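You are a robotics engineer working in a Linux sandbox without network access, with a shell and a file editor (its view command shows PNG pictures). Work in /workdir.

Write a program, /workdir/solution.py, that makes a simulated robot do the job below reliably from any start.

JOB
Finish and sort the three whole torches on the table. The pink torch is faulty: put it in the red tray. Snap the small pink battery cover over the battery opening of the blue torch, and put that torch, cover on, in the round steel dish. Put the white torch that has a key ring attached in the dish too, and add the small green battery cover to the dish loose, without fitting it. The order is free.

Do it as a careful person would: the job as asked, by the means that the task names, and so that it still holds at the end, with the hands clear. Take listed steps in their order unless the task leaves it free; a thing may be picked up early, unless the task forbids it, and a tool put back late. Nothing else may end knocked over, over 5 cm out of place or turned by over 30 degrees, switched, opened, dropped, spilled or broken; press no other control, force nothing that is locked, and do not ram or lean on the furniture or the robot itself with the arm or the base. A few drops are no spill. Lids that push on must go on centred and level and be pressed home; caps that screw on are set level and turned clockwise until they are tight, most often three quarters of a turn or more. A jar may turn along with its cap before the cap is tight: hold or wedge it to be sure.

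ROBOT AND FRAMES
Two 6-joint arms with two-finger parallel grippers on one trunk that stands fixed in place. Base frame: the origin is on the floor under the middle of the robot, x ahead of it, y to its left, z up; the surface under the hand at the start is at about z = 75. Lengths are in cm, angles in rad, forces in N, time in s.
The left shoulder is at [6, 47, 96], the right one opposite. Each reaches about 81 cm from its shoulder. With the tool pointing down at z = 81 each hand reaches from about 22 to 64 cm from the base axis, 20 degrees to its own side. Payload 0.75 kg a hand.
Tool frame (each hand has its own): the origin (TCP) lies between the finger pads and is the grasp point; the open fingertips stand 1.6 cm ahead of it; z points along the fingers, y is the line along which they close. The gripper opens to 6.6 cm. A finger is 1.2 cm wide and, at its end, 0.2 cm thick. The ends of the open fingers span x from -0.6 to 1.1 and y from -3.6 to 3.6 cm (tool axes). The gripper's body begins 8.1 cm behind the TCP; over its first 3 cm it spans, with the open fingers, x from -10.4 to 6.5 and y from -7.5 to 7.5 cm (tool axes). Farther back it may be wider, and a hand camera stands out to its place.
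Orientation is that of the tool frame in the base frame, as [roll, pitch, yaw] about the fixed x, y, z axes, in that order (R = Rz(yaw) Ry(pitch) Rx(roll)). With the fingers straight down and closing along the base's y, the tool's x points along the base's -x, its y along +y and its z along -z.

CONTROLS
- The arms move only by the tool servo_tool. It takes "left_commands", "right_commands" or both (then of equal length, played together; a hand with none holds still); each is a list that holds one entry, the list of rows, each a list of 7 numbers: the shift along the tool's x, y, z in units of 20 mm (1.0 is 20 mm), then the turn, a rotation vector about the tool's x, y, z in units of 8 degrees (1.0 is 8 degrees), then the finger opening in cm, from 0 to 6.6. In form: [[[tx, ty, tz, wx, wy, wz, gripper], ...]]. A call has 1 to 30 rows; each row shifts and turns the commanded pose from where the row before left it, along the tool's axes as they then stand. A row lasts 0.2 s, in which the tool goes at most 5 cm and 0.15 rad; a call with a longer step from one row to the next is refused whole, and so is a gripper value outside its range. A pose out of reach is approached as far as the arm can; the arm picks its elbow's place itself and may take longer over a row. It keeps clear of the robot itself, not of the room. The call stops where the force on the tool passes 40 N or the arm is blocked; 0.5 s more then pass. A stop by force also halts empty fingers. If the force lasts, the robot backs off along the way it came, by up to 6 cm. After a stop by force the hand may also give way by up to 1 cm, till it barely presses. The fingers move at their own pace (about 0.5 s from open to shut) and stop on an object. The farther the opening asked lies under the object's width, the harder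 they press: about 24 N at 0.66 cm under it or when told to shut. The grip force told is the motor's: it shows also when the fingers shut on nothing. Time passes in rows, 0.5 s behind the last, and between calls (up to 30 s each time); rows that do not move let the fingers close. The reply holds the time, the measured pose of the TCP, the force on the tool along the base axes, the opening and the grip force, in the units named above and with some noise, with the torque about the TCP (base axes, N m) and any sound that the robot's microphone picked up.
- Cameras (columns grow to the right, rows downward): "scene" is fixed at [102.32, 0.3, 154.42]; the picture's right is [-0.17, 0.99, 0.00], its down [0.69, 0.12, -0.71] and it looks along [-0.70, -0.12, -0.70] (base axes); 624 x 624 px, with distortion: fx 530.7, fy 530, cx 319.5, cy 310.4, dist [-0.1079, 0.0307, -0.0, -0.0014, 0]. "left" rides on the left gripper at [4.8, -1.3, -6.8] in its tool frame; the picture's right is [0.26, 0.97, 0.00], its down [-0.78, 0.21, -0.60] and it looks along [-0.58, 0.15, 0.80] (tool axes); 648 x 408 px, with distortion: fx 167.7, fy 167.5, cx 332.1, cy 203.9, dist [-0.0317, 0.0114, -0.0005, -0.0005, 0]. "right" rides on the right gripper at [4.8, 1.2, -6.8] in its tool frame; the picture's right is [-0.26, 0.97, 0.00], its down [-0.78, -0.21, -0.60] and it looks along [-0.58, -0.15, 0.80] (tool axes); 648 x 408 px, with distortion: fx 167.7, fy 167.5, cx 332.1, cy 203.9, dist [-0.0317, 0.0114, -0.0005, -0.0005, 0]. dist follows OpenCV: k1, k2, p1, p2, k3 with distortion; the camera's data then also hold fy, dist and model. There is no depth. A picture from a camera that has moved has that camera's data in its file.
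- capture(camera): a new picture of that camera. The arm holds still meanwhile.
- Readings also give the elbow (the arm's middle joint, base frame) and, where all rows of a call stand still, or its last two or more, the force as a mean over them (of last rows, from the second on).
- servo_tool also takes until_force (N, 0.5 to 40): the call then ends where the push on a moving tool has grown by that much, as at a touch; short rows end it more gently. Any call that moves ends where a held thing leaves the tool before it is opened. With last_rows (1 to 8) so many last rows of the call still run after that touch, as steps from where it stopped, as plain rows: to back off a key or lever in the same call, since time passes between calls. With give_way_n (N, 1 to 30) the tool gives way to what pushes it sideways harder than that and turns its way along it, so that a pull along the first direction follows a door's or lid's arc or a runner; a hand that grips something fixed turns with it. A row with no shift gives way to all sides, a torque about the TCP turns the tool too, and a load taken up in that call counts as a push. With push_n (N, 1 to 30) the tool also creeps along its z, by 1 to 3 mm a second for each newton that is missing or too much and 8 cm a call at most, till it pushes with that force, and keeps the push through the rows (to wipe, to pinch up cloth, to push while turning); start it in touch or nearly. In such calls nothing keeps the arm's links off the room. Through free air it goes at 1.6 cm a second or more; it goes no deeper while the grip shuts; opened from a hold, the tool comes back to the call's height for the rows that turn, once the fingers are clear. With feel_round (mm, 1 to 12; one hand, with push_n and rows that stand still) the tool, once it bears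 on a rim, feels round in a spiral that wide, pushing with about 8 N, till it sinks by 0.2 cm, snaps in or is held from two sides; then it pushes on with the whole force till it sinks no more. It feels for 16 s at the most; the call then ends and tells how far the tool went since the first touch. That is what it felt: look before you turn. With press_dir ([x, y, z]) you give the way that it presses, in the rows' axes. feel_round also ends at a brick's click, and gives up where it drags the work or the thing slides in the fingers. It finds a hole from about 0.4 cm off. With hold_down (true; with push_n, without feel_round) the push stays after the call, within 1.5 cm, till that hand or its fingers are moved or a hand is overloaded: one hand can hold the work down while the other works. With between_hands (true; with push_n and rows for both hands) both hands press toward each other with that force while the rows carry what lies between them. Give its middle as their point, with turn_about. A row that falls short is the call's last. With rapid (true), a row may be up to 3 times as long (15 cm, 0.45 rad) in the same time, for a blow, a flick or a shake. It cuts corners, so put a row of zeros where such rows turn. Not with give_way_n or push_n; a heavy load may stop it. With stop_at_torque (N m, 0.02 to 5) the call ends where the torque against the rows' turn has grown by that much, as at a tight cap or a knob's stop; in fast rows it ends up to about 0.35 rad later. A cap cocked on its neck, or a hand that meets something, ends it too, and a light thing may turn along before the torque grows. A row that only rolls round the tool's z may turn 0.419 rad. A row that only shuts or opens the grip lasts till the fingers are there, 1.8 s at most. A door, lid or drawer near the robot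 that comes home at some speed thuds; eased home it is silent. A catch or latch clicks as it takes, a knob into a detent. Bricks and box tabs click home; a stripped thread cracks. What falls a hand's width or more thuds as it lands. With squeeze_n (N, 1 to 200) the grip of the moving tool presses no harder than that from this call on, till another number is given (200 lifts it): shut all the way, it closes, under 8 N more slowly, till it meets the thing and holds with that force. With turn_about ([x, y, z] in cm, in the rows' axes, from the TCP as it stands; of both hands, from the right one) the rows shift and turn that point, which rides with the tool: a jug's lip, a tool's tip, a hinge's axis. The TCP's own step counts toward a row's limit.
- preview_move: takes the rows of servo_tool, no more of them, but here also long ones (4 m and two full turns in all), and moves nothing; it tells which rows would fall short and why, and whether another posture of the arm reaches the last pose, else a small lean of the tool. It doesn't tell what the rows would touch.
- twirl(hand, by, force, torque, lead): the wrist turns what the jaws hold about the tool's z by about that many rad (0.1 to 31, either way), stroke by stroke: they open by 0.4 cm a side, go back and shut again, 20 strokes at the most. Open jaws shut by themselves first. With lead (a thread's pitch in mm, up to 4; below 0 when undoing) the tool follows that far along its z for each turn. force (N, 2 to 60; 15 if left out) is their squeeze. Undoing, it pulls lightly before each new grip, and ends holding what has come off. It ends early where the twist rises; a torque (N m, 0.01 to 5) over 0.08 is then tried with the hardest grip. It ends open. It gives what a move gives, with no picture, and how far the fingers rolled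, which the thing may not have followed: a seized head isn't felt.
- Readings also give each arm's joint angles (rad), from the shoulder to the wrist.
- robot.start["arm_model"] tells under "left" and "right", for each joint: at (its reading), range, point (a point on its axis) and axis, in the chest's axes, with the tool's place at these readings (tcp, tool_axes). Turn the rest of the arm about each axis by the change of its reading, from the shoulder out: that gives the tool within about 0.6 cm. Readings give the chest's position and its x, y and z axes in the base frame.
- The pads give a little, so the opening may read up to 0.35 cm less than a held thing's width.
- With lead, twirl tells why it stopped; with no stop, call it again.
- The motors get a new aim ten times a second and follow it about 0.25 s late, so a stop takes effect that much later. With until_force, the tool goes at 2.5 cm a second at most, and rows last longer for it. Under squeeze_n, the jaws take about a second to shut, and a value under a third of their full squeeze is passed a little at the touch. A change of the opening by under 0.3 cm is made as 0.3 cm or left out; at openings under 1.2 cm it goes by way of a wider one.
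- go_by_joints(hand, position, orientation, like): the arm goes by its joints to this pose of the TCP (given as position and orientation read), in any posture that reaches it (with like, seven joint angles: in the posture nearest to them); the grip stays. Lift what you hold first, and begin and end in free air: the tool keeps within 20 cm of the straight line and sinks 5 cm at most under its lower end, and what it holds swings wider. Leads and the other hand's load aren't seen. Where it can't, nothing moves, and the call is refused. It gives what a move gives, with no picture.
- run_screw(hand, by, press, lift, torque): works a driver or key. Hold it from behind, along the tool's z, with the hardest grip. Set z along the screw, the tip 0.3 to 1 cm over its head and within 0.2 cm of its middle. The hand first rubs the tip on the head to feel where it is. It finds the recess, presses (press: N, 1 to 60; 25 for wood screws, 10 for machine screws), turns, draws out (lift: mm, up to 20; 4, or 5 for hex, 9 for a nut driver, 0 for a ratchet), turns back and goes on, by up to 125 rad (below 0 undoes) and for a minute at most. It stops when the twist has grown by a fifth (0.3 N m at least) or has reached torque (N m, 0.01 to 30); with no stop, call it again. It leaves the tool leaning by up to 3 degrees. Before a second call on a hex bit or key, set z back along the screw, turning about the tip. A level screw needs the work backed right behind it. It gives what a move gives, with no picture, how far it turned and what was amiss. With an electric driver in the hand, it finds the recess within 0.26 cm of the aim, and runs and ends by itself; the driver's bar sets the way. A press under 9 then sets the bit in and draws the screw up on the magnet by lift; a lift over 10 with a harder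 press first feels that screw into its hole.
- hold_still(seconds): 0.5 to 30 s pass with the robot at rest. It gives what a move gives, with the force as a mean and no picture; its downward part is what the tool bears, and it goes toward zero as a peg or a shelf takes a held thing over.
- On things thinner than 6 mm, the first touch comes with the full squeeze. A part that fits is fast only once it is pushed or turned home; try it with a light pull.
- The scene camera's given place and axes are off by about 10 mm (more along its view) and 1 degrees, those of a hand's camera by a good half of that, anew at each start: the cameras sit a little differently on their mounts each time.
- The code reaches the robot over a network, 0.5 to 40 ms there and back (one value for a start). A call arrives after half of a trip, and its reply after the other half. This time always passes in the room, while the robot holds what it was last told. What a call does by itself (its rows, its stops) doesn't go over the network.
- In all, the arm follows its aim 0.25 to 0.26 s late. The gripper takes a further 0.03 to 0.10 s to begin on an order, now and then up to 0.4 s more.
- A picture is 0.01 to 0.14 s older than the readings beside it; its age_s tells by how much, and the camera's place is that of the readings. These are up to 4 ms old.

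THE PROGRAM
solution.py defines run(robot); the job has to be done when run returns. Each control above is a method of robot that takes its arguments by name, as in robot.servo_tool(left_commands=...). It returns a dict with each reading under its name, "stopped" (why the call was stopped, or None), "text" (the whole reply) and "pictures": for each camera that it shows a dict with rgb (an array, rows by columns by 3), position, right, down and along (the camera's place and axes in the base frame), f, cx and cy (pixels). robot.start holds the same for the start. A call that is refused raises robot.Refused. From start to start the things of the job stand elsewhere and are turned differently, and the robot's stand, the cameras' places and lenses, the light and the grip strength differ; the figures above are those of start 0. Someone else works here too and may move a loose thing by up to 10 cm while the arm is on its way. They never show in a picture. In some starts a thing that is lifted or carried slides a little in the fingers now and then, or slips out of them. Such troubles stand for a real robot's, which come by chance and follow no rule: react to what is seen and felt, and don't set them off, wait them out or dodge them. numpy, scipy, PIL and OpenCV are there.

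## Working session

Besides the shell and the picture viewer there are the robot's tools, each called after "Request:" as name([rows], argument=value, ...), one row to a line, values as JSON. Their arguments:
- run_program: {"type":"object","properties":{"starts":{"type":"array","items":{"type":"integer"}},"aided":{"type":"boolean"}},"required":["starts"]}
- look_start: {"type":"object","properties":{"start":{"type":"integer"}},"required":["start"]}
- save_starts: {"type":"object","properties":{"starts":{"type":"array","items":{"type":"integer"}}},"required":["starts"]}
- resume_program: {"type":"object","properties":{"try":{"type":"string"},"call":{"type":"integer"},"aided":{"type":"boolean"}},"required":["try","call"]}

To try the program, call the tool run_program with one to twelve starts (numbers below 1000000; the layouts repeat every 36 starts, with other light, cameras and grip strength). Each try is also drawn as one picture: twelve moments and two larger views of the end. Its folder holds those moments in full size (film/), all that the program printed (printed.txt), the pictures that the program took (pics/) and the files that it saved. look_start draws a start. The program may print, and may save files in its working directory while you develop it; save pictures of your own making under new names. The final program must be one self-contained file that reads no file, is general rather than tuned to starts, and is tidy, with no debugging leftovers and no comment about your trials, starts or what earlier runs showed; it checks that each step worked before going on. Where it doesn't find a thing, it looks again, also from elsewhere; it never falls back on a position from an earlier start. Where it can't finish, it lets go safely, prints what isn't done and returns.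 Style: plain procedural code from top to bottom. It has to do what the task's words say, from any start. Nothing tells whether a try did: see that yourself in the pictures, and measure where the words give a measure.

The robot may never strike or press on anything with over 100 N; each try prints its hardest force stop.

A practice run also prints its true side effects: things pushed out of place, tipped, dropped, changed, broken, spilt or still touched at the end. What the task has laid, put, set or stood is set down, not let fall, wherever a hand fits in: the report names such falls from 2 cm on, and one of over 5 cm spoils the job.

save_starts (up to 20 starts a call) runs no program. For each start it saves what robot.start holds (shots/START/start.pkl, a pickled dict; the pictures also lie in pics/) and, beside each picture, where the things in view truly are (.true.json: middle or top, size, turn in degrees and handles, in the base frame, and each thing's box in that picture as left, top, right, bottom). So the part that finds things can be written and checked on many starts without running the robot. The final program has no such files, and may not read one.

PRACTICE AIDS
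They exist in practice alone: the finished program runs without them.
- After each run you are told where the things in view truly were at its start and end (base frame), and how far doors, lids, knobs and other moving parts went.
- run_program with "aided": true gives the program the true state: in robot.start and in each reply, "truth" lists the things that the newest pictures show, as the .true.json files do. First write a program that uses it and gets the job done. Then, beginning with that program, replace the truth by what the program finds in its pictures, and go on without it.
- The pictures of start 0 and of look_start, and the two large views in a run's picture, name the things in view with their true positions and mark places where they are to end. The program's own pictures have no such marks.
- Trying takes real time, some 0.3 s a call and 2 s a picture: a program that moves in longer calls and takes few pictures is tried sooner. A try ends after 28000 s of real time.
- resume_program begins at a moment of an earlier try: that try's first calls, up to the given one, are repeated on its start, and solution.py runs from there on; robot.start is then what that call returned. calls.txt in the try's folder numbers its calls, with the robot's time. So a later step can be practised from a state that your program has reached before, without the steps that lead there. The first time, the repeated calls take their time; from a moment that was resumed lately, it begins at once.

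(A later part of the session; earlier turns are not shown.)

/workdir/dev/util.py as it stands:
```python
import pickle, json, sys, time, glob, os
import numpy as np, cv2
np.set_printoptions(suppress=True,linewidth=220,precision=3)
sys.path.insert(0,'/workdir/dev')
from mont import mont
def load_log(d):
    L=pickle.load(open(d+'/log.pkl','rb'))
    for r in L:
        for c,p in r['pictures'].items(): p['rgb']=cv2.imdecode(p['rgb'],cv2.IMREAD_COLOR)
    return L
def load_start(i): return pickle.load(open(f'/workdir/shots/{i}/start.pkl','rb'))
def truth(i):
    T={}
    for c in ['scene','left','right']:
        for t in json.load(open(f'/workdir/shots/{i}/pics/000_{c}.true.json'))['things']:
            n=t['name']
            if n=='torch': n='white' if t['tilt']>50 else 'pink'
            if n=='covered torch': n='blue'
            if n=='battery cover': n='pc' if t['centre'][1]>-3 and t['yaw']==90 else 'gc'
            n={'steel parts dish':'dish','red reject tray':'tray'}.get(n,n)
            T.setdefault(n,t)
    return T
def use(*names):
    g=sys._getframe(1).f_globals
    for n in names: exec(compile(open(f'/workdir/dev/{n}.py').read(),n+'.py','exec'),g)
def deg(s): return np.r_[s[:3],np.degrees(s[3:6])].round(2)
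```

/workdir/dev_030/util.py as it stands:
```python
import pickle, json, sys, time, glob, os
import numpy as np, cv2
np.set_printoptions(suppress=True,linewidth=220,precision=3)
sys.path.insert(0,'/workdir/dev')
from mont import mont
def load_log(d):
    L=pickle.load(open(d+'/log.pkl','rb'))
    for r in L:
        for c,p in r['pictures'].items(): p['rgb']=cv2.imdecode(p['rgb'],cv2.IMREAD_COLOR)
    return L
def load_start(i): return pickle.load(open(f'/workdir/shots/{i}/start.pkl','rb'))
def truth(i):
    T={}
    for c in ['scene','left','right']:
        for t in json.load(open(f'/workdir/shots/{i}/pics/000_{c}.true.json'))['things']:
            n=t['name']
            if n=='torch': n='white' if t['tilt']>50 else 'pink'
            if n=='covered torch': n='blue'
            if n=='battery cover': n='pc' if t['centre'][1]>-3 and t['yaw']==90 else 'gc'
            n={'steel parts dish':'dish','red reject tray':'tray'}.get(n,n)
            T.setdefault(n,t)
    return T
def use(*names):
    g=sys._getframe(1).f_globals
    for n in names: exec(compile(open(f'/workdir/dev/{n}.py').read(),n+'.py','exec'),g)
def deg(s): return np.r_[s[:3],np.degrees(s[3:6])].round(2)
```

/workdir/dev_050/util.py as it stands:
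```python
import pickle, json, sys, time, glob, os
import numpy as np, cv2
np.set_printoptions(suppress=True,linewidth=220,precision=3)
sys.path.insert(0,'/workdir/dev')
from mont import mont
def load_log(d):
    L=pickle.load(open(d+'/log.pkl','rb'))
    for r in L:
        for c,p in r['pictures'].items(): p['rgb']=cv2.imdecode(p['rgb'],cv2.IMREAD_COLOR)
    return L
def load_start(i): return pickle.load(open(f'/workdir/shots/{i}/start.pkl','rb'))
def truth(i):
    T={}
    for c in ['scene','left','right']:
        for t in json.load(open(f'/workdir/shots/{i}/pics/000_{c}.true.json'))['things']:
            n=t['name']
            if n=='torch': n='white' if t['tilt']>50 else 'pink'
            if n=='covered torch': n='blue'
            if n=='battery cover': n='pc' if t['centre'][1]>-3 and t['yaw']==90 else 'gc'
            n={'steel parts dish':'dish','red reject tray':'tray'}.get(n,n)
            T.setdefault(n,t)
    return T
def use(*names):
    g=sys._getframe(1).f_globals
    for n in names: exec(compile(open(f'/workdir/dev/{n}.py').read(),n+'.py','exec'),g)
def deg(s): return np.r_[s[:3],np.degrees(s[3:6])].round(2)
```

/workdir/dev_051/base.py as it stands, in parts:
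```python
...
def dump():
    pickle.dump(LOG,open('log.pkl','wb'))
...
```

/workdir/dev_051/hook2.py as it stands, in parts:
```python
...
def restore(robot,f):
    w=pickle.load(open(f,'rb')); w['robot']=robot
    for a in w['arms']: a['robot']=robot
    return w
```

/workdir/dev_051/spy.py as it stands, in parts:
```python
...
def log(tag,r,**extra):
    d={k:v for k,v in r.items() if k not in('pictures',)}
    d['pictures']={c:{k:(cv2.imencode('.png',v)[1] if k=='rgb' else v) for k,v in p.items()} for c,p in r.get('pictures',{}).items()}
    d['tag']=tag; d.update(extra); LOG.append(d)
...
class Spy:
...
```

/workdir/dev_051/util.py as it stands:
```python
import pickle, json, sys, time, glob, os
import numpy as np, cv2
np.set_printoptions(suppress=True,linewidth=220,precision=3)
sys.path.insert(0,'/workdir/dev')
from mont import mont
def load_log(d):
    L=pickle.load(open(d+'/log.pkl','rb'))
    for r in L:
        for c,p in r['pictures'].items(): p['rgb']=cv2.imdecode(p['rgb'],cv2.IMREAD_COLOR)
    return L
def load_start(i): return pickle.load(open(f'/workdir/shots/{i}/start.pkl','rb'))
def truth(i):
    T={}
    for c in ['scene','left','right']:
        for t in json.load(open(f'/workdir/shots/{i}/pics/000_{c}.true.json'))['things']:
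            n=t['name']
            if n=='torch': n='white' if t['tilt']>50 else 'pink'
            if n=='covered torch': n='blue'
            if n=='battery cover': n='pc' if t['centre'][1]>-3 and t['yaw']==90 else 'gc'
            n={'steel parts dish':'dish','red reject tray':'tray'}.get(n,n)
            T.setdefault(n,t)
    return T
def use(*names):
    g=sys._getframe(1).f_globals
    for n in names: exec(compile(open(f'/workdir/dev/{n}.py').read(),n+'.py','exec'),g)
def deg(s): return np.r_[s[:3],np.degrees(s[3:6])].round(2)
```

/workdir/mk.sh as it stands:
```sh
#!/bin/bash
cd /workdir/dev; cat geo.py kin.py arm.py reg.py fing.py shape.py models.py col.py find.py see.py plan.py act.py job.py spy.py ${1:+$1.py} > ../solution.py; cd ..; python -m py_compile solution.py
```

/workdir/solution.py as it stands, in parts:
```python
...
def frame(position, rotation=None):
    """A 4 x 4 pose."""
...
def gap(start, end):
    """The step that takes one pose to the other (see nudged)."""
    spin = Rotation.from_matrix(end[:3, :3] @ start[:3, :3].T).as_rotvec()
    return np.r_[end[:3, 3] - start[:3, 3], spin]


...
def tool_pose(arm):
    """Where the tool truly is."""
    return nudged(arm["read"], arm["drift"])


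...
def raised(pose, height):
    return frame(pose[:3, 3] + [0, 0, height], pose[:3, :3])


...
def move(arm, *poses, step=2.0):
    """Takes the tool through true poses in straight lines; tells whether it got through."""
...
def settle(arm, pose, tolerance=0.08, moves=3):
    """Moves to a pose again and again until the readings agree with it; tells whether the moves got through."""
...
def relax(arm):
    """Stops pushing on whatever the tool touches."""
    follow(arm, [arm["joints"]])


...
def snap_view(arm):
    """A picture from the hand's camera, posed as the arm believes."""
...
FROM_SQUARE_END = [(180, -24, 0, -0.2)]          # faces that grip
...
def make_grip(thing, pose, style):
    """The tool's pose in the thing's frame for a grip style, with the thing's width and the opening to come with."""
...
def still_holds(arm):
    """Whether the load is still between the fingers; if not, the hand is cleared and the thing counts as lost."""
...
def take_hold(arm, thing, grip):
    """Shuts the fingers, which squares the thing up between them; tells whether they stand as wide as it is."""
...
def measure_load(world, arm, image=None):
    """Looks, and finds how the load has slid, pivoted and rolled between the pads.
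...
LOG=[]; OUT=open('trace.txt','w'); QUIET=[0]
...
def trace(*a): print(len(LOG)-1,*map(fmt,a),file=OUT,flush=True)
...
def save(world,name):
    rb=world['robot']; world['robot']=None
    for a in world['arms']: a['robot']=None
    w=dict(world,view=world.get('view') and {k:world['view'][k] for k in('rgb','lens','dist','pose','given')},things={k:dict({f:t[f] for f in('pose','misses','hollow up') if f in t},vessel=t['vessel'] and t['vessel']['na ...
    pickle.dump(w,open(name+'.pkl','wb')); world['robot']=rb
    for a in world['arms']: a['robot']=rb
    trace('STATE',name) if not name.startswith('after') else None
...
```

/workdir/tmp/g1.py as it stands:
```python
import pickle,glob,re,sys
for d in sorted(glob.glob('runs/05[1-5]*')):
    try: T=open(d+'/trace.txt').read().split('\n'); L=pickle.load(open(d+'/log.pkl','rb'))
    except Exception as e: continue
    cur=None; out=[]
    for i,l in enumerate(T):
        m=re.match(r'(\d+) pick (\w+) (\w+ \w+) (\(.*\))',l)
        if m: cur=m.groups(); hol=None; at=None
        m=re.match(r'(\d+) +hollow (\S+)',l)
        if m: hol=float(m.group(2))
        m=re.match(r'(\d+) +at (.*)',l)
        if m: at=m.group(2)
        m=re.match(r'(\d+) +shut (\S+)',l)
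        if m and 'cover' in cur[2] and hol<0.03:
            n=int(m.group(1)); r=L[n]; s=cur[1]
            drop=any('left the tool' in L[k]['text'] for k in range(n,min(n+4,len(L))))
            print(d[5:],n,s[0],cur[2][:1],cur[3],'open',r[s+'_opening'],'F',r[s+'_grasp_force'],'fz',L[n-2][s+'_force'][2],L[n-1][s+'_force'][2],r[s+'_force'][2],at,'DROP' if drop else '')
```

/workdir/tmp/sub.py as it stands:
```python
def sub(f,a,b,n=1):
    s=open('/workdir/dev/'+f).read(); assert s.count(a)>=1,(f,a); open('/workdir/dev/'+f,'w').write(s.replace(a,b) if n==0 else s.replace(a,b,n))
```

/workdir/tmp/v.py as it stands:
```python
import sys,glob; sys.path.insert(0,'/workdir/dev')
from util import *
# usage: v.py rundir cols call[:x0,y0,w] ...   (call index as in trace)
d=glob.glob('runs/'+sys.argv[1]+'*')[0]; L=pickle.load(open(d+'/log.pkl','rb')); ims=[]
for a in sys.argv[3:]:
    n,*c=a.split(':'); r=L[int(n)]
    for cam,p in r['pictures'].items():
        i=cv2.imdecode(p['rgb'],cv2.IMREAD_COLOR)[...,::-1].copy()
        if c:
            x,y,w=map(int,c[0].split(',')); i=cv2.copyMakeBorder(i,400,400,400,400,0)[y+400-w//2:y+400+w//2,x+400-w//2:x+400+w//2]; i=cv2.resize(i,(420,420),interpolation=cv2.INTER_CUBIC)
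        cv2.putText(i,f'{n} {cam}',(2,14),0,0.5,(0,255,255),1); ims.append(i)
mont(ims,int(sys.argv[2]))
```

```bash
cd /workdir; sed -i "s/if m and 'cover' in cur\[2\] and hol<0.03/if m and cur and 'cover' in cur[2] and hol is not None and hol<0.03/" tmp/g1.py; python tmp/g1.py
```

```text
053_start10 67 r g (0, 12, 0, -0.2) open 1.09 F 32.6 fz 4.2 1.4 1.5 [-0.02  0.03 -0.03  0.1  -0.1   0.6 ] 
053_start10 124 l p (90, 0, 26, 0) open 0.0 F 25.8 fz -1.3 -3.2 -2.1 [-0.11  0.07 -0.04  0.1   0.4  -0.1 ] 
053_start10 142 l p (0, 0, 0, -0.2) open 0.26 F 32.6 fz 4.8 -0.5 1.2 [-0.15  0.21 -0.36  0.4   0.3   0.1 ] 
053_start10 203 l p (90, 0, 0, 0) open 0.0 F 24.2 fz -0.8 3.5 1.5 [-0.06  0.07 -0.02  0.2   0.1   0.1 ] 
053_start10 222 l p (-90, 0, 26, 0) open 0.0 F 23.5 fz -1.5 -1.8 -0.7 [ 0.   -0.07  0.    0.1  -0.1  -0.  ] 
053_start32 67 r g (0, 0, 0, -0.2) open 1.09 F 33.1 fz 3.9 -0.7 0.4 [-0.12  0.02  0.03 -0.    0.3   0.  ] 
053_start6 66 r g (0, 0, 0, -0.2) open 0.0 F 21.6 fz 3.0 0.5 3.2 [-0.04  0.02  0.07 -0.4  -0.    0.2 ] 
053_start6 83 r g (0, 0, 0, -0.2) open 1.1 F 27.0 fz -1.1 -0.4 -0.8 [-0.08 -0.07  0.07 -0.1   0.1   0.4 ] 
053_start6 140 l p (0, -12, 0, -0.2) open 1.1 F 26.8 fz 1.8 2.1 1.7 [-0.07  0.16  0.05  0.4   0.3  -0.2 ] 
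053_start6 237 l p (180, -24, 0, -0.2) open 1.08 F 26.7 fz 1.9 -1.1 -0.3 [-0.15  0.11 -0.    0.3   0.3  -0.2 ] 
053_start9 65 r g (0, 12, 0, -0.2) open 1.1 F 26.0 fz 2.2 0.1 -0.3 [ 0.   -0.01 -0.01 -0.1   0.1   0.1 ] 
053_start9 170 l p (180, -24, 0, -0.2) open 1.1 F 25.9 fz 2.3 1.1 2.1 [-0.16  0.03  0.08 -0.    0.3   0.1 ] DROP
053_start9 556 l p (180, -24, 0, -0.2) open 1.1 F 25.9 fz -1.2 -2.0 -0.2 [-0.04  0.08  0.09 -0.2   0.1  -0.1 ] 
054_start10 103 l p (180, -24, 0, -0.2) open 1.09 F 32.8 fz -0.8 -3.8 0.0 [-0.07  0.06 -0.05  0.1   0.1  -0.1 ] 
054_start32 104 l p (180, -24, 0, -0.2) open 1.09 F 33.0 fz 4.7 -0.5 -0.1 [-0.02  0.17  0.01  0.2   0.3  -0.3 ] 
055_start11 69 r g (0, 0, 0, -0.2) open 1.09 F 32.8 fz 2.7 1.7 2.2 [-0.06 -0.13 -0.01 -0.3  -0.    0.2 ] 
055_start11 177 l p (180, -24, 0, -0.2) open 1.09 F 33.3 fz 2.2 1.9 0.6 [-0.03  0.06 -0.17  0.1  -0.2  -0.1 ] 
055_start13 69 r g (0, -24, 0, -0.2) open 1.09 F 32.3 fz 5.6 -1.7 0.0 [ 0.05 -0.04  0.03 -0.   -0.1  -0.2 ] 
055_start13 121 l p (0, -12, 0, -0.2) open 1.09 F 32.9 fz -0.2 -0.6 0.3 [-0.05  0.01 -0.02  0.1  -0.1  -0.4 ] 
055_start13 212 l p (0, 0, 0, -0.2) open 1.12 F 33.4 fz 0.1 -0.9 -1.0 [-0.01  0.11 -0.03  0.3   0.1  -0.1 ] 
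055_start15 66 r g (180, 0, 0, -0.2) open 1.1 F 32.7 fz 2.2 -1.0 0.5 [-0.12  0.    0.06  0.3   0.3  -0.1 ] 
055_start15 121 r p (0, 0, 0, -0.2) open 1.08 F 33.4 fz 0.6 -1.0 0.4 [-0.1  -0.08  0.05 -0.3   0.2   0.  ] 
055_start15 167 l p (180, -24, 0, -0.2) open 1.09 F 33.4 fz 2.7 0.4 0.3 [-0.13  0.01 -0.07  0.2   0.3   0.2 ] 
055_start16 67 r g (180, 0, 0, -0.2) open 1.1 F 23.6 fz -1.2 0.4 -0.1 [-0.36 -0.24  0.03 -0.3   0.7  -0.5 ] 
055_start16 170 l p (180, -24, 0, -0.2) open 1.1 F 24.3 fz 2.3 -1.9 0.0 [-0.03  0.09  0.01  0.1   0.    0.1 ] DROP
055_start17 69 r g (180, 0, 0, -0.2) open 1.12 F 32.8 fz 1.8 -3.1 -0.2 [-0.08 -0.16  0.   -0.3   0.2   0.3 ] 
055_start17 173 l p (180, -24, 0, -0.2) open 1.1 F 33.8 fz 1.8 -0.1 0.1 [ 0.03  0.11 -0.05  0.    0.1  -0.4 ] 
055_start18 67 r g (0, 0, 0, -0.2) open 1.11 F 27.9 fz 6.6 0.3 0.4 [-0.05 -0.09  0.08 -0.    0.1   0.1 ] 
055_start18 146 l p (180, -24, 0, -0.2) open 1.11 F 28.3 fz 2.1 -0.9 -0.2 [0.03 0.11 0.04 0.2  0.   0.1 ] 
055_start19 180 l p (180, -24, 0, -0.2) open 1.09 F 33.1 fz 0.9 1.0 0.4 [-0.18  0.16 -0.08  0.6   0.4  -0.1 ] DROP
055_start20 68 r g (0, 24, 0, -0.2) open 0.0 F 23.7 fz 1.7 0.5 3.8 [-0.04 -0.12  0.03 -0.1   0.    0.3 ] 
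055_start20 88 r g (0, 24, 0, -0.2) open 0.0 F 23.6 fz 1.3 3.0 0.2 [-0.02 -0.07 -0.05 -0.    0.    0.1 ] 
055_start20 106 r g (0, 24, 0, -0.2) open 0.0 F 23.4 fz 0.6 -1.0 1.4 [-0.14 -0.12  0.04 -0.2   0.4   0.2 ] 
055_start20 231 l p (180, -24, 0, -0.2) open 1.08 F 30.1 fz 3.8 1.1 2.2 [-0.05  0.09  0.02  0.2   0.1   0.  ] DROP
055_start20 284 r g (180, 24, 0, -0.2) open 0.99 F 29.2 fz 1.7 0.8 1.5 [ 0.05 -0.04  0.04  0.    0.1  -0.  ] DROP
055_start20 304 r g (180, 24, 0, -0.2) open 1.08 F 30.1 fz 3.6 -0.2 0.7 [-0.01 -0.01  0.09 -0.    0.1   0.1 ] DROP
055_start21 66 r g (0, -24, 0, -0.2) open 0.0 F 23.8 fz 1.5 -0.5 4.0 [ 0.09 -0.07  0.1  -0.2  -0.3   0.1 ] 
055_start21 82 r g (0, -24, 0, -0.2) open 1.06 F 30.3 fz 2.2 0.6 2.3 [ 0.02 -0.07  0.09 -0.1  -0.    0.1 ] 
055_start21 371 l p (0, 0, 0, -0.2) open 1.09 F 30.0 fz 1.7 0.1 -0.9 [-0.11  0.04 -0.02  0.1   0.1   0.1 ] 
055_start21 420 l p (180, -24, 0, -0.2) open 1.06 F 30.0 fz -0.6 -1.0 0.6 [-0.23  0.19 -0.1   0.3   0.2  -0.5 ] 
055_start22 68 r g (0, 0, 0, -0.2) open 1.08 F 32.8 fz 2.3 2.3 2.3 [-0.15  0.02  0.06 -0.2   0.3   0.5 ] 
055_start22 200 l p (180, -24, 0, -0.2) open 1.1 F 32.8 fz 1.3 -0.7 0.0 [-0.01  0.1   0.    0.2   0.1   0.1 ] 
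```

```bash
cd /workdir; sed -n 60,80p dev/spy.py; cat dev/replay.txt; cat dev/hook.py dev/hook2.py | head -60; sed -n 160,174p runs/055_start16/calls.txt | cut -c1-150; ls runs/055_start16; cat dev/fing.py
```

```text
def save(world,name):
    rb=world['robot']; world['robot']=None
    for a in world['arms']: a['robot']=None
    w=dict(world,view=world.get('view') and {k:world['view'][k] for k in('rgb','lens','dist','pose','given')},things={k:dict({f:t[f] for f in('pose','misses','hollow up') if f in t},vessel=t['vessel'] and t['vessel']['name']) for k,t in world['things'].items()},arms=[dict(a,load=a['load'] and dict(a['load'],thing=a['load']['thing']['name'])) for a in world['arms']],map=[{k:w[k] for k in('rgb','lens','dist','pose','given')} for w in world['map']])
    pickle.dump(w,open(name+'.pkl','wb')); world['robot']=rb
    for a in world['arms']: a['robot']=rb
    trace('STATE',name) if not name.startswith('after') else None
def restore(robot,path):
    w=pickle.load(open('/workdir/runs/'+path+'.pkl','rb')); w['robot']=robot; T=make_things()
    for k,t in T.items(): t.update(w['things'][k])
    w['things']=T
    for t in T.values(): t['vessel']=t['vessel'] and T[t['vessel']]
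    for a in w['arms']:
        a['robot']=robot
        if a['load']: a['load']['thing']=T[a['load']['thing']]
    WORLD.append(w); return w
SKIP=()
def after(world): pass
import warnings; warnings.filterwarnings("ignore",message="Gimbal")
034_start0 116


# ---- development only
import pickle, time, os, traceback
np.set_printoptions(suppress=True,linewidth=220,precision=3)
LOG=[]
def deg(s): return np.r_[s[:3],np.degrees(s[3:6])].round(2)
def log(tag,r,**extra):
    d={k:v for k,v in r.items() if k not in('pictures',)}
    d['pictures']={c:{k:(cv2.imencode('.png',v)[1] if k=='rgb' else v) for k,v in p.items()} for c,p in r.get('pictures',{}).items()}
    d['tag']=tag; d.update(extra); LOG.append(d)
    return r
def note(**k): LOG[-1].update({a:(b.copy() if hasattr(b,'copy') else b) for a,b in k.items()})
def dump(): pickle.dump(LOG,open('log.pkl','wb'))
class Spy:
    def __init__(s,robot): s.robot=robot; s.start=robot.start; s.Refused=robot.Refused; log('start',robot.start)
    def __getattr__(s,name):
        def f(**k):
            r=getattr(s.robot,name)(**k); log(name,r,args=k)
            if name!='preview_move':
                ex=[l for l in r['text'].split('\n') if not l.startswith(('left_','right_','chest','clock','left joints','right joints','taken','stops so far'))]
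                if ex: print('   !!',len(LOG)-1,' | '.join(ex)[:300])
            return r
        return f
def tr(name=None):
    for r in LOG[::-1]:
        if r.get('truth'):
            o=[t for t in r['truth'] if t['name']==name]
            if o: return o
    return []
def blob(view,mask,near,z):
    n,lab,st,ce=cv2.connectedComponentsWithStats(mask.astype(np.uint8)); c=project(view,np.array(near))
    k=1+np.argmin(np.linalg.norm(ce[1:]-c,axis=1)+1000*(st[1:,4]<40)); return on_level(view['pose'],rays(view,ce[k]),z)[0]
def show(tag,p):
    print(tag if isinstance(tag,str) else '%s %.2f'%tag,p[:3,3],np.degrees(Rotation.from_matrix(p[:3,:3]).as_euler('xyz')).round(1))
def truths():
    print('   T',[(t['centre'],t['yaw'],t['tilt']) for n in('covered torch','battery cover') for t in tr(n) if t['centre'][1]>-7 or n[0]=='c'])
def settle(world,a,p,tol=0.06,n=4):
    for i in range(n):
        ok=move(a,p); e=gap(tool_pose(a),p)
        if np.linalg.norm(e[:3])<tol: break
    v=look(world,a); print('  settle',i,ok,deg(gap(tool_pose(a),p)),v['located']); return v
def creep(a,p,tol=0.05,n=14):
    for i in range(n):
        e=gap(tool_pose(a),p)
        if np.linalg.norm(e[:2])<tol and e[2]>-0.12: break
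        e[3:]*=0.15; e[:2]*=0.5; e[2]=np.clip(e[2]*0.6,-0.2,0.03)
        send(a,[nudged(a['aim'],e)])
    print('  creep',i,deg(gap(tool_pose(a),p)))
def save(world,name,**k):
    pickle.dump(dict(map=[{k:w[k] for k in('rgb','lens','dist','pose','given')} for w in world['map']],arms=[{k:x for k,x in b.items() if k!='robot'} for b in world['arms']],**k),open(name+'.pkl','wb')); print('STATE',name,len(LOG)-1)
def restore(robot,f):
    w=pickle.load(open(f,'rb')); w['robot']=robot
    for a in w['arms']: a['robot']=robot
    return w
160 349.8 s servo_tool
161 351.3 s servo_tool
162 351.3 s capture
163 353.7 s servo_tool
164 355.2 s servo_tool
165 355.2 s capture
166 357.4 s servo_tool
167 358.9 s servo_tool
168 360.4 s servo_tool
169 361.9 s servo_tool
170 363.2 s servo_tool
171 365.3 s servo_tool
172 366.6 s servo_tool
173 369.1 s servo_tool
174 374.6 s servo_tool
after110.pkl
after192.pkl
after240.pkl
after288.pkl
after333.pkl
after381.pkl
after440.pkl
after55.pkl
after83.pkl
calls.txt
film
film.png
log.pkl
pics
printed.txt
solution.py
trace.txt
views.pkl


# ---------------------------------------------------------------- where a hand camera sits on its gripper

# Outline of the finger on the tool's +y side with the jaws shut, as its camera sees it: up the outer
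# edge to the tip, across the tip's end, and down the far edge of the pad (tool frame, cm).
FINGER_OUTLINE = np.array([[0.947, 1.365, -1.0], [0.507, 0.043, 1.6], [-0.507, 0.017, 1.6], [-2.12, 0.445, -3.0]])
TIP = 1.6               # the fingertips stand this far ahead of the tool's origin


def finger_edges(opening):
    """Points along both fingers' outlines, a second point a little further along each, and the finger's side."""
    points, onward, sides = [], [], []
    for side in (-1, 1):
        corners = (FINGER_OUTLINE + [0, opening / 2, 0]) * [1, side, 1]
        for first, second, count in zip(corners, corners[1:], (16, 6, 16)):
            for part in np.linspace(0.22, 0.85, count):
                points.append(first + part * (second - first))
                onward.append(first + (part + 0.01) * (second - first))
                sides.append(side)
    return np.array(points), np.array(onward), np.array(sides)


def edge_normals(view, pose, edges):
    """Pixels of the finger edges, and the directions in the picture that lead off the fingers."""
    pixels = project(view, edges[0], pose)
    along = project(view, edges[1], pose) - pixels
    along /= np.linalg.norm(along, axis=1, keepdims=True)
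    return pixels, np.c_[-along[:, 1], along[:, 0]] * edges[2][:, None]


def steepest_rise(image, pixels, normals, reach):
    """For each pixel, how far along its normal the image rises most steeply, and by how much per pixel."""
    offsets = np.arange(-reach - 2, reach + 2.01, 0.25)
    profiles = sample(image, pixels[:, None] + normals[:, None] * offsets[:, None])
    slopes = gaussian_filter1d(profiles, 3, axis=1, order=1, mode="nearest")[:, 7:-7] * 4
    best, rows = slopes[:, 1:-1].argmax(1) + 1, np.arange(len(pixels))
    before, peak, after = (slopes[rows, best + shift] for shift in (-1, 0, 1))
    fine = np.clip((after - before) / np.maximum(2 * (2 * peak - before - after), 1e-6), -1, 1)
    return offsets[7:-7][best] + 0.25 * fine, peak


def fit_mount(shots, given):
    """The camera's pose in the tool frame from (view, opening) pairs that show the dark fingers against
    something lighter, and the share of their edges that it explains."""
    images = [view["rgb"].astype(np.float32).mean(2) for view, _ in shots]
    edges = [finger_edges(opening) for _, opening in shots]
    span = np.arange(-2.55, 2.56, 0.17)
    shifts = np.stack(np.meshgrid(span, span[6:-6], span), -1).reshape(-1, 3)
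    contrast = np.zeros(len(shifts))
    for (view, _), image, edge in zip(shots, images, edges):
        normals = edge_normals(view, given, edge)[1][::2]
        pixels = project(view, edge[0][::2] - shifts[:, None], given)
        soft = cv2.GaussianBlur(np.clip(image, 40, 160), (0, 0), 2.5)
        contrast += (sample(soft, pixels + 3 * normals) - sample(soft, pixels - 3 * normals)).sum(1)
    mount = nudged(given, np.r_[shifts[contrast.argmax()], 0, 0, 0])
    for reach in (6, 3, 2):
        found = []
        for (view, _), image, edge in zip(shots, images, edges):
            pixels, normals = edge_normals(view, mount, edge)
            offsets, strength = steepest_rise(image, pixels, normals, reach)
            found.append((view, edge[0], pixels + normals * offsets[:, None], normals, strength > 4))

        def misses(step):
            return np.concatenate([(((project(view, points, nudged(given, step)) - seen) * normals).sum(1)
                                    + step[6])[clear] for view, points, seen, normals, clear in found])

        step = least_squares(lambda step: np.r_[robust(misses(step)[:, None], 0.4), step[3:6] / 0.004, step[6] / 0.2],
                             np.r_[gap(given, mount), 0], x_scale=[1, 1, 1, .05, .05, .05, 5]).x
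        mount = nudged(given, step)
    return mount, (np.abs(misses(step)) < 0.8).sum() / sum(len(edge[0]) for edge in edges)
```

```bash
cd /workdir; cat > dev/hg.py <<'EOF'

_hollowness=hollowness
def hollowness(view,pose):
    if len(LOG)==166: save(WORLD[0],'pregrip'); raise Done
    return _hollowness(view,pose)
def grip_test(world,arm,thing,style,depth,rel,squeeze):
    grip=make_grip(thing,thing['pose'],style); tool=thing['pose']@grip['tool']
    settle(arm,raised(tool,0.4),moves=2); trace('above',gap(tool_pose(arm),tool),arm['force'])
    move(arm,raised(tool,-depth)); trace('pressed',gap(tool_pose(arm),tool),arm['force'])
    if rel: relax(arm); trace('relaxed',gap(tool_pose(arm),tool),arm['force'])
    if squeeze:
        arm['robot'].servo_tool(**{arm['side']+'_commands':[[[0,0,0,0,0,0,0]]*8]},squeeze_n=squeeze)
    take_hold(arm,thing,grip); trace('held',gap(tool_pose(arm),tool),arm['force'],LOG[-1][arm['side']+'_grasp_force'])
    snap_view(arm)
    for k in range(4):
        move(arm,raised(tool_pose(arm),1.2 if k<3 else 0.1)); 
        if not still_holds(arm): return
        measure_load(world,arm,image=pinkness)
    move(arm,frame([4,0,0])@tool_pose(arm),frame([0,0,0])@tool_pose(arm))
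    if still_holds(arm): measure_load(world,arm,image=pinkness)
def after(world):
    grip_test(world,world['arms'][0],world['things']['pink cover'],FROM_SQUARE_END[0],0.25,True,0)
EOF
echo "055_start16 165" > dev/replay.txt; ./mk.sh hg; diff <(head -n 1500 runs/055_start16/solution.py) <(head -n 1500 solution.py) | head
```

```text
(no output)
```

Request:
resume_program(try="055_start16", call=165)

```text
start 16: the program ran to its end; ended at 402 s after 13 calls; force stops 0; side effects: blue torch is still touched; picture: runs/056_start16/film.png
truly, at the start (base frame, cm): torch middle [46.9, 17.9, 76.5], turned 156.0 degrees; red reject tray middle [28.9, 29.7, 76.7], turned -144.0 degrees; covered torch middle [29.1, -7.4, 76.5], turned -95.0 degrees; steel parts dish middle [49.9, -19.4, 76.7], turned 115.0 degrees; battery cover middle [28.5, -15.9, 75.2], turned 111.0 degrees; torch middle [64.9, -22.9, 76.2], turned -69.0 degrees; battery cover middle [35.0, 10.0, 75.2], turned 90.0 degrees; mating upper half middle [57.0, 13.8, 75.7], turned 41.0 degrees; lower shell middle [58.5, 9.9, 75.7], turned 71.0 degrees; light module middle [58.4, 3.9, 75.7], turned -131.0 degrees; mating upper half middle [63.0, 9.4, 75.7], turned -166.0 degrees; mating upper half middle [64.9, 13.5, 75.5], turned 161.0 degrees; light module middle [58.1, -1.9, 75.5], turned -96.0 degrees; light module middle [61.6, 2.3, 75.7], turned -106.0 degrees; mating upper half middle [64.1, 6.4, 75.9], turned 112.0 degrees; mating upper half middle [67.3, 7.9, 77.3], turned 121.0 degrees
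truly, at the end (base frame, cm): torch middle [27.4, 27.8, 76.6], turned 130.0 degrees; red reject tray middle [28.9, 29.7, 76.7], turned -144.0 degrees; covered torch middle [32.0, -1.7, 76.5], turned 90.0 degrees; steel parts dish middle [49.7, -19.4, 76.7], turned 115.0 degrees; torch middle [49.4, -17.5, 76.8], turned 11.0 degrees; battery cover middle [34.0, 8.7, 75.2], turned 121.0 degrees; mating upper half middle [57.0, 13.8, 75.7], turned 41.0 degrees; light module middle [58.1, -1.9, 75.5], turned -96.0 degrees; lower shell middle [58.5, 9.9, 75.7], turned 71.0 degrees; light module middle [58.4, 3.9, 75.7], turned -131.0 degrees; light module middle [62.0, -5.9, 75.5], turned -80.0 degrees; light module middle [62.3, -0.5, 75.7], turned 59.0 degrees; light module middle [61.6, 2.3, 75.7], turned -106.0 degrees; mating upper half middle [63.0, 9.4, 75.7], turned -166.0 degrees; mating upper half middle [64.1, 6.4, 75.9], turned 112.0 degrees; mating upper half middle [64.9, 13.5, 75.5], turned 161.0 degrees
truly, parts that move: press lever turns from 0 (shut) to 100 (open) degrees: -0 at the start, -0 to -0 on the way, -0 at the end; press ram slides from 0 (shut) to 52 (open) mm: -0 at the start, -0 to -0 on the way, -0 at the end; screwdriver direction slider slides from 0 (shut) to 7 (open) mm: 0 at the start, 0 to 0 on the way, 0 at the end; tuck box lid turns from 0 (shut) to 150 (open) degrees: -0 at the start, -0 to -0 on the way, -0 at the end
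```

```bash
cd /workdir; awk '$1>=160' runs/056_start16/trace.txt | cut -c1-170; python tmp/v.py 056_start16 3 171:340,215,160 173:340,215,160 175:340,215,160 2>&1 | tail -1
```

```text
162  near True True 1.0 <[35.21  9.99 74.97] [-0. -1. 90.]>
165  near True True 1.0 <[35.2   9.98 74.94] [-0. -1. 90.]>
165 STATE pregrip
167 above [-0.06  0.04 -0.39  0.1   0.1  -0.1 ] [ 1.  -1.6 -2.6]
168 pressed [-0.03 -0.03  0.    0.   -0.    0.4 ] [-3.3  4.   3.1]
169 relaxed [-0.05 -0.01 -0.01  0.1   0.1   0.4 ] [-3.1  2.6 -0.3]
170  shut 1.1 1.27 [ 0.01  0.    0.01  0.   -0.1  -0.  ]
170 held [-0.07 -0.   -0.02  0.1   0.1   0.4 ] [-3.4  2.2 -0.1] 23.8
173  load True 0.48 [-0.03  0.    0.   -0.    0.2  -0.  ]
175  load True 0.41 [ 0.17  0.02 -0.06 -0.    0.5  -0.  ]
176 !! stopped in row 3 (left hand): the held thing left the tool; the commanded pose is now the measured one
176 lost pink cover 0.0
178 real time 71
```

```bash
cd /workdir; python tmp/v.py 056_start16 4 165:330,260,120 171:330,260,120 173:330,260,120 175:330,260,120 165 171 173 175; python -c "
import pickle
L=pickle.load(open('runs/056_start16/log.pkl','rb'))
for k in range(165,178): print(k,L[k]['tag'],L[k].get('clock'),L[k].get('left_opening'),L[k].get('left_grasp_force'),L[k].get('left_position'))"
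```

```text
165 capture None None None None
166 servo_tool 386.7 2.67 0.1 [35.13, 10.67, 77.18]
167 servo_tool 388.2 2.67 0.0 [35.29, 10.75, 77.16]
168 servo_tool 389.8 2.73 1.6 [35.26, 10.82, 76.77]
169 servo_tool 391.3 2.67 0.1 [35.28, 10.8, 76.78]
170 servo_tool 392.6 1.1 23.8 [35.3, 10.79, 76.79]
171 capture None None None None
172 servo_tool 394.1 1.1 23.7 [35.34, 10.72, 77.88]
173 capture None None None None
174 servo_tool 396.3 1.1 23.9 [35.26, 10.66, 79.1]
175 capture None None None None
176 servo_tool 398.2 0.0 18.6 [35.19, 10.82, 80.09]
177 servo_tool 399.6 2.8 0.0 [35.23, 10.81, 80.09]
```

View /workdir/tmp/m.png

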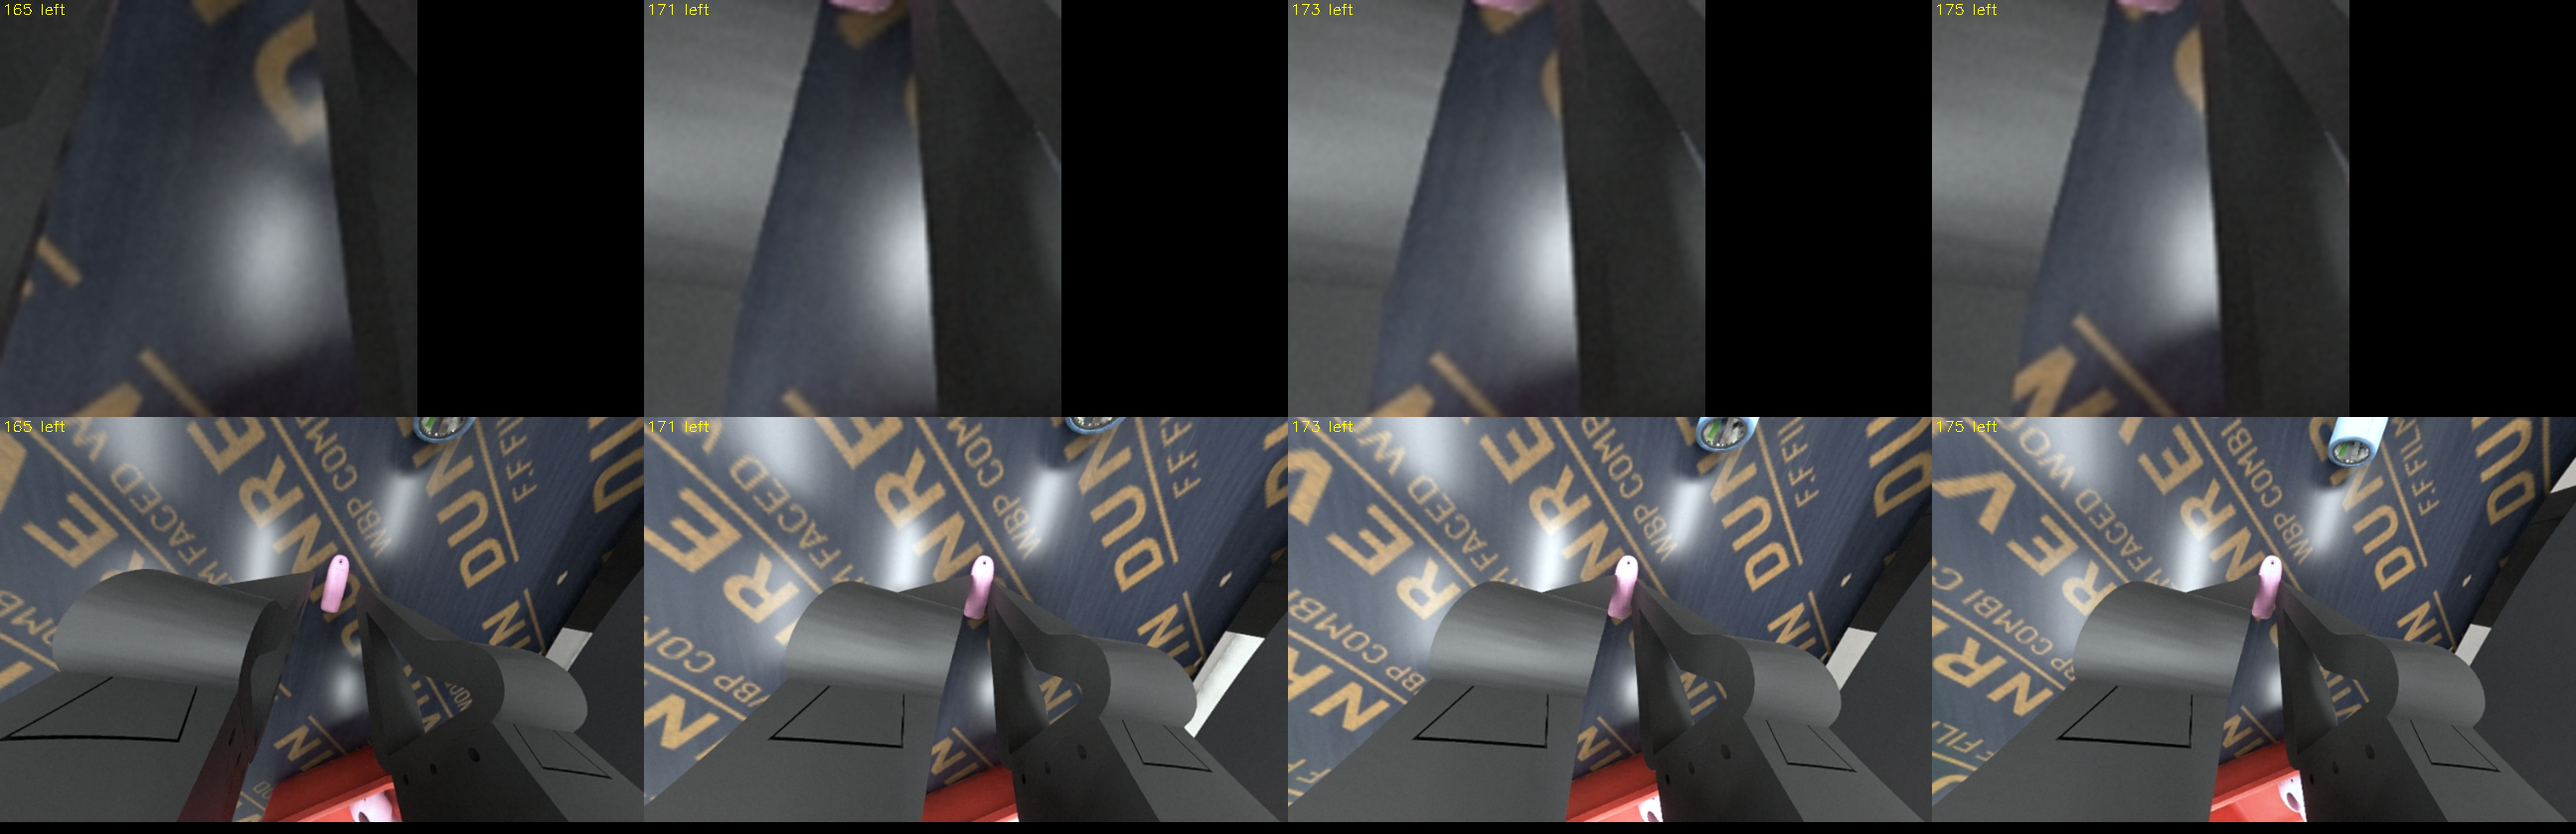

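```bash
cd /workdir; cat >> dev/hg.py <<'EOF'
FRESH=1
def run(robot):
    rb=Spy(robot); world=restore(rb,'056_start16/pregrip'); world['sounds'][:]=[]
    try: grip_test(world,world['arms'][0],world['things']['pink cover'],FROM_SQUARE_END[0],*VAR)
    except Exception: traceback.print_exc(file=OUT)
    pickle.dump(LOG,open('log.pkl','wb'))
VAR=(0.6,False,0)
EOF
./mk.sh hg
```

```text
(no output)
```

Request:
resume_program(try="055_start16", call=165)

```text
start 16: the program ran to its end; ended at 373 s after 15 calls; force stops 0; side effects: blue torch is still touched; blue torch/cap is still touched; picture: runs/057_start16/film.png
truly, at the start (base frame, cm): torch middle [46.9, 17.9, 76.5], turned 156.0 degrees; red reject tray middle [28.9, 29.7, 76.7], turned -144.0 degrees; covered torch middle [29.1, -7.4, 76.5], turned -95.0 degrees; steel parts dish middle [49.9, -19.4, 76.7], turned 115.0 degrees; battery cover middle [28.5, -15.9, 75.2], turned 111.0 degrees; torch middle [64.9, -22.9, 76.2], turned -69.0 degrees; battery cover middle [35.0, 10.0, 75.2], turned 90.0 degrees; mating upper half middle [57.0, 13.8, 75.7], turned 41.0 degrees; lower shell middle [58.5, 9.9, 75.7], turned 71.0 degrees; light module middle [58.4, 3.9, 75.7], turned -131.0 degrees; mating upper half middle [63.0, 9.4, 75.7], turned -166.0 degrees; mating upper half middle [64.9, 13.5, 75.5], turned 161.0 degrees; light module middle [58.1, -1.9, 75.5], turned -96.0 degrees; light module middle [61.6, 2.3, 75.7], turned -106.0 degrees; mating upper half middle [64.1, 6.4, 75.9], turned 112.0 degrees; mating upper half middle [67.3, 7.9, 77.3], turned 121.0 degrees
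truly, at the end (base frame, cm): torch middle [27.4, 27.8, 76.6], turned 130.0 degrees; red reject tray middle [28.9, 29.7, 76.7], turned -144.0 degrees; covered torch middle [32.0, -1.7, 76.5], turned 90.0 degrees; steel parts dish middle [49.7, -19.4, 76.7], turned 115.0 degrees; torch middle [49.4, -17.5, 76.8], turned 11.0 degrees; battery cover middle [35.2, 9.5, 78.9], turned 90.0 degrees; mating upper half middle [57.0, 13.8, 75.7], turned 41.0 degrees; lower shell middle [58.5, 9.9, 75.7], turned 71.0 degrees; light module middle [58.4, 3.9, 75.7], turned -131.0 degrees; light module middle [58.1, -1.9, 75.5], turned -96.0 degrees; light module middle [61.6, 2.3, 75.7], turned -106.0 degrees; mating upper half middle [63.0, 9.4, 75.7], turned -166.0 degrees; light module middle [62.3, -0.5, 75.7], turned 59.0 degrees; mating upper half middle [64.1, 6.4, 75.9], turned 112.0 degrees; light module middle [62.0, -5.9, 75.5], turned -80.0 degrees; mating upper half middle [64.9, 13.5, 75.5], turned 161.0 degrees
```

```bash
cd /workdir; cat runs/057_start16/trace.txt | cut -c1-170; sed -i 's/^VAR=.*/VAR=(0.45,False,5)/' dev/hg.py; ./mk.sh hg
```

```text
2 above [ 0.05  0.02 -0.39  0.1  -0.1   0.3 ] [ 0.8 -1.8 -1.9]
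3 pressed [-0.11  0.1   0.02  0.4   0.1   0.2 ] [-5.5  7.8  8.3]
4  shut 1.12 1.27 [-0.09  0.   -0.06 -0.   -0.4  -0.  ]
4 held [-0.19  0.23 -0.03  0.8   0.5   0.2 ] [-0.4  0.8  5.1] 24.2
7  load True 0.54 [ 0.2   0.    0.03 -0.   -0.2  -0.  ]
9  load True 0.53 [ 0.2  -0.    0.05 -0.    0.   -0.1 ]
11  load True 0.51 [ 0.39  0.01 -0.   -0.    0.3  -0.1 ]
13  load True 0.54 [ 0.22  0.01 -0.01 -0.    0.4  -0.1 ]
15  load True 0.55 [ 0.38  0.02 -0.06 -0.    0.8  -0.2 ]
```

Request:
resume_program(try="055_start16", call=165)

```text
start 16: the program ran to its end; ended at 376 s after 16 calls; force stops 0; side effects: blue torch is still touched; blue torch/cap is still touched; picture: runs/058_start16/film.png
truly, at the start (base frame, cm): torch middle [46.9, 17.9, 76.5], turned 156.0 degrees; red reject tray middle [28.9, 29.7, 76.7], turned -144.0 degrees; covered torch middle [29.1, -7.4, 76.5], turned -95.0 degrees; steel parts dish middle [49.9, -19.4, 76.7], turned 115.0 degrees; battery cover middle [28.5, -15.9, 75.2], turned 111.0 degrees; torch middle [64.9, -22.9, 76.2], turned -69.0 degrees; battery cover middle [35.0, 10.0, 75.2], turned 90.0 degrees; mating upper half middle [57.0, 13.8, 75.7], turned 41.0 degrees; lower shell middle [58.5, 9.9, 75.7], turned 71.0 degrees; light module middle [58.4, 3.9, 75.7], turned -131.0 degrees; mating upper half middle [63.0, 9.4, 75.7], turned -166.0 degrees; mating upper half middle [64.9, 13.5, 75.5], turned 161.0 degrees; light module middle [58.1, -1.9, 75.5], turned -96.0 degrees; light module middle [61.6, 2.3, 75.7], turned -106.0 degrees; mating upper half middle [64.1, 6.4, 75.9], turned 112.0 degrees; mating upper half middle [67.3, 7.9, 77.3], turned 121.0 degrees
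truly, at the end (base frame, cm): torch middle [27.4, 27.8, 76.6], turned 130.0 degrees; red reject tray middle [28.9, 29.7, 76.7], turned -144.0 degrees; covered torch middle [32.0, -1.7, 76.5], turned 90.0 degrees; steel parts dish middle [49.7, -19.4, 76.7], turned 115.0 degrees; torch middle [49.4, -17.5, 76.8], turned 11.0 degrees; battery cover middle [35.2, 9.5, 78.5], turned 89.0 degrees; mating upper half middle [57.0, 13.8, 75.7], turned 41.0 degrees; lower shell middle [58.5, 9.9, 75.7], turned 71.0 degrees; light module middle [58.4, 3.9, 75.7], turned -131.0 degrees; light module middle [58.1, -1.9, 75.5], turned -96.0 degrees; light module middle [61.6, 2.3, 75.7], turned -106.0 degrees; mating upper half middle [63.0, 9.4, 75.7], turned -166.0 degrees; light module middle [62.3, -0.5, 75.7], turned 59.0 degrees; mating upper half middle [64.1, 6.4, 75.9], turned 112.0 degrees; light module middle [62.0, -5.9, 75.5], turned -80.0 degrees; mating upper half middle [64.9, 13.5, 75.5], turned 161.0 degrees
```

```bash
cd /workdir; cat runs/058_start16/trace.txt | cut -c1-170
```

```text
2 above [ 0.05  0.02 -0.39  0.1  -0.1   0.3 ] [ 0.8 -1.8 -1.9]
3 pressed [-0.07  0.08  0.02  0.3   0.1   0.2 ] [-8.4  8.5  5.6]
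5  shut 1.15 1.27 [-0.07  0.   -0.05  0.   -0.3  -0.  ]
5 held [-0.18  0.17 -0.02  0.5   0.4   0.3 ] [-2.9  1.9  2.1] 7.0
8  load True 0.44 [ 0.52 -0.01 -0.03 -0.   -0.1  -0.  ]
10  load True 0.69 [ 0.15 -0.04  0.07  0.   -0.   -0.  ]
12  load True 0.38 [ 0.45 -0.04  0.01 -0.    0.3  -0.1 ]
14  load True 0.49 [ 0.19 -0.04  0.08 -0.    0.3  -0.1 ]
16  load True 0.38 [ 0.46 -0.04  0.01 -0.    0.6  -0.1 ]
```

```bash
cd /workdir; cat > tmp/ed.py <<'EOF'
from sub import sub
sub('dev/hg.py','''    snap_view(arm)
    for k in range(4):
        move(arm,raised(tool_pose(arm),1.2 if k<3 else 0.1)); 
        if not still_holds(arm): return
        measure_load(world,arm,image=pinkness)
    move(arm,frame([4,0,0])@tool_pose(arm),frame([0,0,0])@tool_pose(arm))
    if still_holds(arm): measure_load(world,arm,image=pinkness)
''','''    home=tool_pose(arm)
    for k in range(6):
        move(arm,raised(home,7),raised(frame([6,8,0])@home,7),raised(home,7),raised(home,3))
        trace('trip',k,arm['opening'])
        if not still_holds(arm): return
''')
EOF
cd tmp; cat sub.py; cd ..; PYTHONPATH=tmp python tmp/ed.py; sed -i 's/^VAR=.*/VAR=(0.6,False,0)/' dev/hg.py; ./mk.sh hg
```

```text
def sub(f,a,b,n=1):
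    s=open('/workdir/dev/'+f).read(); assert s.count(a)>=1,(f,a); open('/workdir/dev/'+f,'w').write(s.replace(a,b) if n==0 else s.replace(a,b,n))Traceback (most recent call last):
  File "/workdir/tmp/ed.py", line 2, in <module>
    sub('dev/hg.py','''    snap_view(arm)
    ~~~^^^^^^^^^^^^^^^^^^^^^^^^^^^^^^^^^^
        for k in range(4):
        ^^^^^^^^^^^^^^^^^^
    ...<9 lines>...
            if not still_holds(arm): return
            ^^^^^^^^^^^^^^^^^^^^^^^^^^^^^^^
    ''')
    ^^^^
  File "/workdir/tmp/sub.py", line 2, in sub
    s=open('/workdir/dev/'+f).read(); assert s.count(a)>=1,(f,a); open('/workdir/dev/'+f,'w').write(s.replace(a,b) if n==0 else s.replace(a,b,n))
      ~~~~^^^^^^^^^^^^^^^^^^^
FileNotFoundError: [Errno 2] No such file or directory: '/workdir/dev/dev/hg.py'
```

Request:
resume_program(try="055_start16", call=165)

```text
start 16: the program ran to its end; ended at 373 s after 15 calls; force stops 0; side effects: blue torch is still touched; blue torch/cap is still touched; picture: runs/059_start16/film.png
truly, at the start (base frame, cm): torch middle [46.9, 17.9, 76.5], turned 156.0 degrees; red reject tray middle [28.9, 29.7, 76.7], turned -144.0 degrees; covered torch middle [29.1, -7.4, 76.5], turned -95.0 degrees; steel parts dish middle [49.9, -19.4, 76.7], turned 115.0 degrees; battery cover middle [28.5, -15.9, 75.2], turned 111.0 degrees; torch middle [64.9, -22.9, 76.2], turned -69.0 degrees; battery cover middle [35.0, 10.0, 75.2], turned 90.0 degrees; mating upper half middle [57.0, 13.8, 75.7], turned 41.0 degrees; lower shell middle [58.5, 9.9, 75.7], turned 71.0 degrees; light module middle [58.4, 3.9, 75.7], turned -131.0 degrees; mating upper half middle [63.0, 9.4, 75.7], turned -166.0 degrees; mating upper half middle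 [64.9, 13.5, 75.5], turned 161.0 degrees; light module middle [58.1, -1.9, 75.5], turned -96.0 degrees; light module middle [61.6, 2.3, 75.7], turned -106.0 degrees; mating upper half middle [64.1, 6.4, 75.9], turned 112.0 degrees; mating upper half middle [67.3, 7.9, 77.3], turned 121.0 degrees
truly, at the end (base frame, cm): torch middle [27.4, 27.8, 76.6], turned 130.0 degrees; red reject tray middle [28.9, 29.7, 76.7], turned -144.0 degrees; covered torch middle [32.0, -1.7, 76.5], turned 90.0 degrees; steel parts dish middle [49.7, -19.4, 76.7], turned 115.0 degrees; torch middle [49.4, -17.5, 76.8], turned 11.0 degrees; battery cover middle [35.5, 9.5, 78.7], turned 91.0 degrees; mating upper half middle [57.0, 13.8, 75.7], turned 41.0 degrees; lower shell middle [58.5, 9.9, 75.7], turned 71.0 degrees; light module middle [58.4, 3.9, 75.7], turned -131.0 degrees; light module middle [58.1, -1.9, 75.5], turned -96.0 degrees; light module middle [61.6, 2.3, 75.7], turned -106.0 degrees; mating upper half middle [63.0, 9.4, 75.7], turned -166.0 degrees; light module middle [62.3, -0.5, 75.7], turned 59.0 degrees; mating upper half middle [64.1, 6.4, 75.9], turned 112.0 degrees; light module middle [62.0, -5.9, 75.5], turned -80.0 degrees; mating upper half middle [64.9, 13.5, 75.5], turned 161.0 degrees
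```

```bash
cd /workdir; cat runs/059_start16/trace.txt | cut -c1-170; sed -i 's/^VAR=.*/VAR=(0.25,True,0)/' dev/hg.py; ./mk.sh hg
```

```text
2 above [ 0.03 -0.01 -0.36 -0.    0.1   0.3 ] [ 2.9 -3.3 -1.8]
3 pressed [-0.12  0.04  0.02  0.1   0.2   0.1 ] [-6.6  8.6  9.1]
4  shut 1.1 1.27 [-0.03  0.   -0.04 -0.   -0.1  -0.  ]
4 held [-0.2   0.17 -0.04  0.5   0.6   0.1 ] [-3.6  4.4  5.7] 24.2
7  load True 0.53 [ 0.13  0.01  0.03 -0.   -0.   -0.  ]
9  load True 0.5 [ 0.12  0.01  0.03 -0.    0.2  -0.  ]
11  load True 0.48 [ 0.3   0.01 -0.03 -0.    0.4  -0.1 ]
13  load True 0.48 [ 0.15  0.02 -0.03 -0.    0.5  -0.1 ]
15  load True 0.34 [ 0.3   0.05 -0.09 -0.    0.7  -0.1 ]
```

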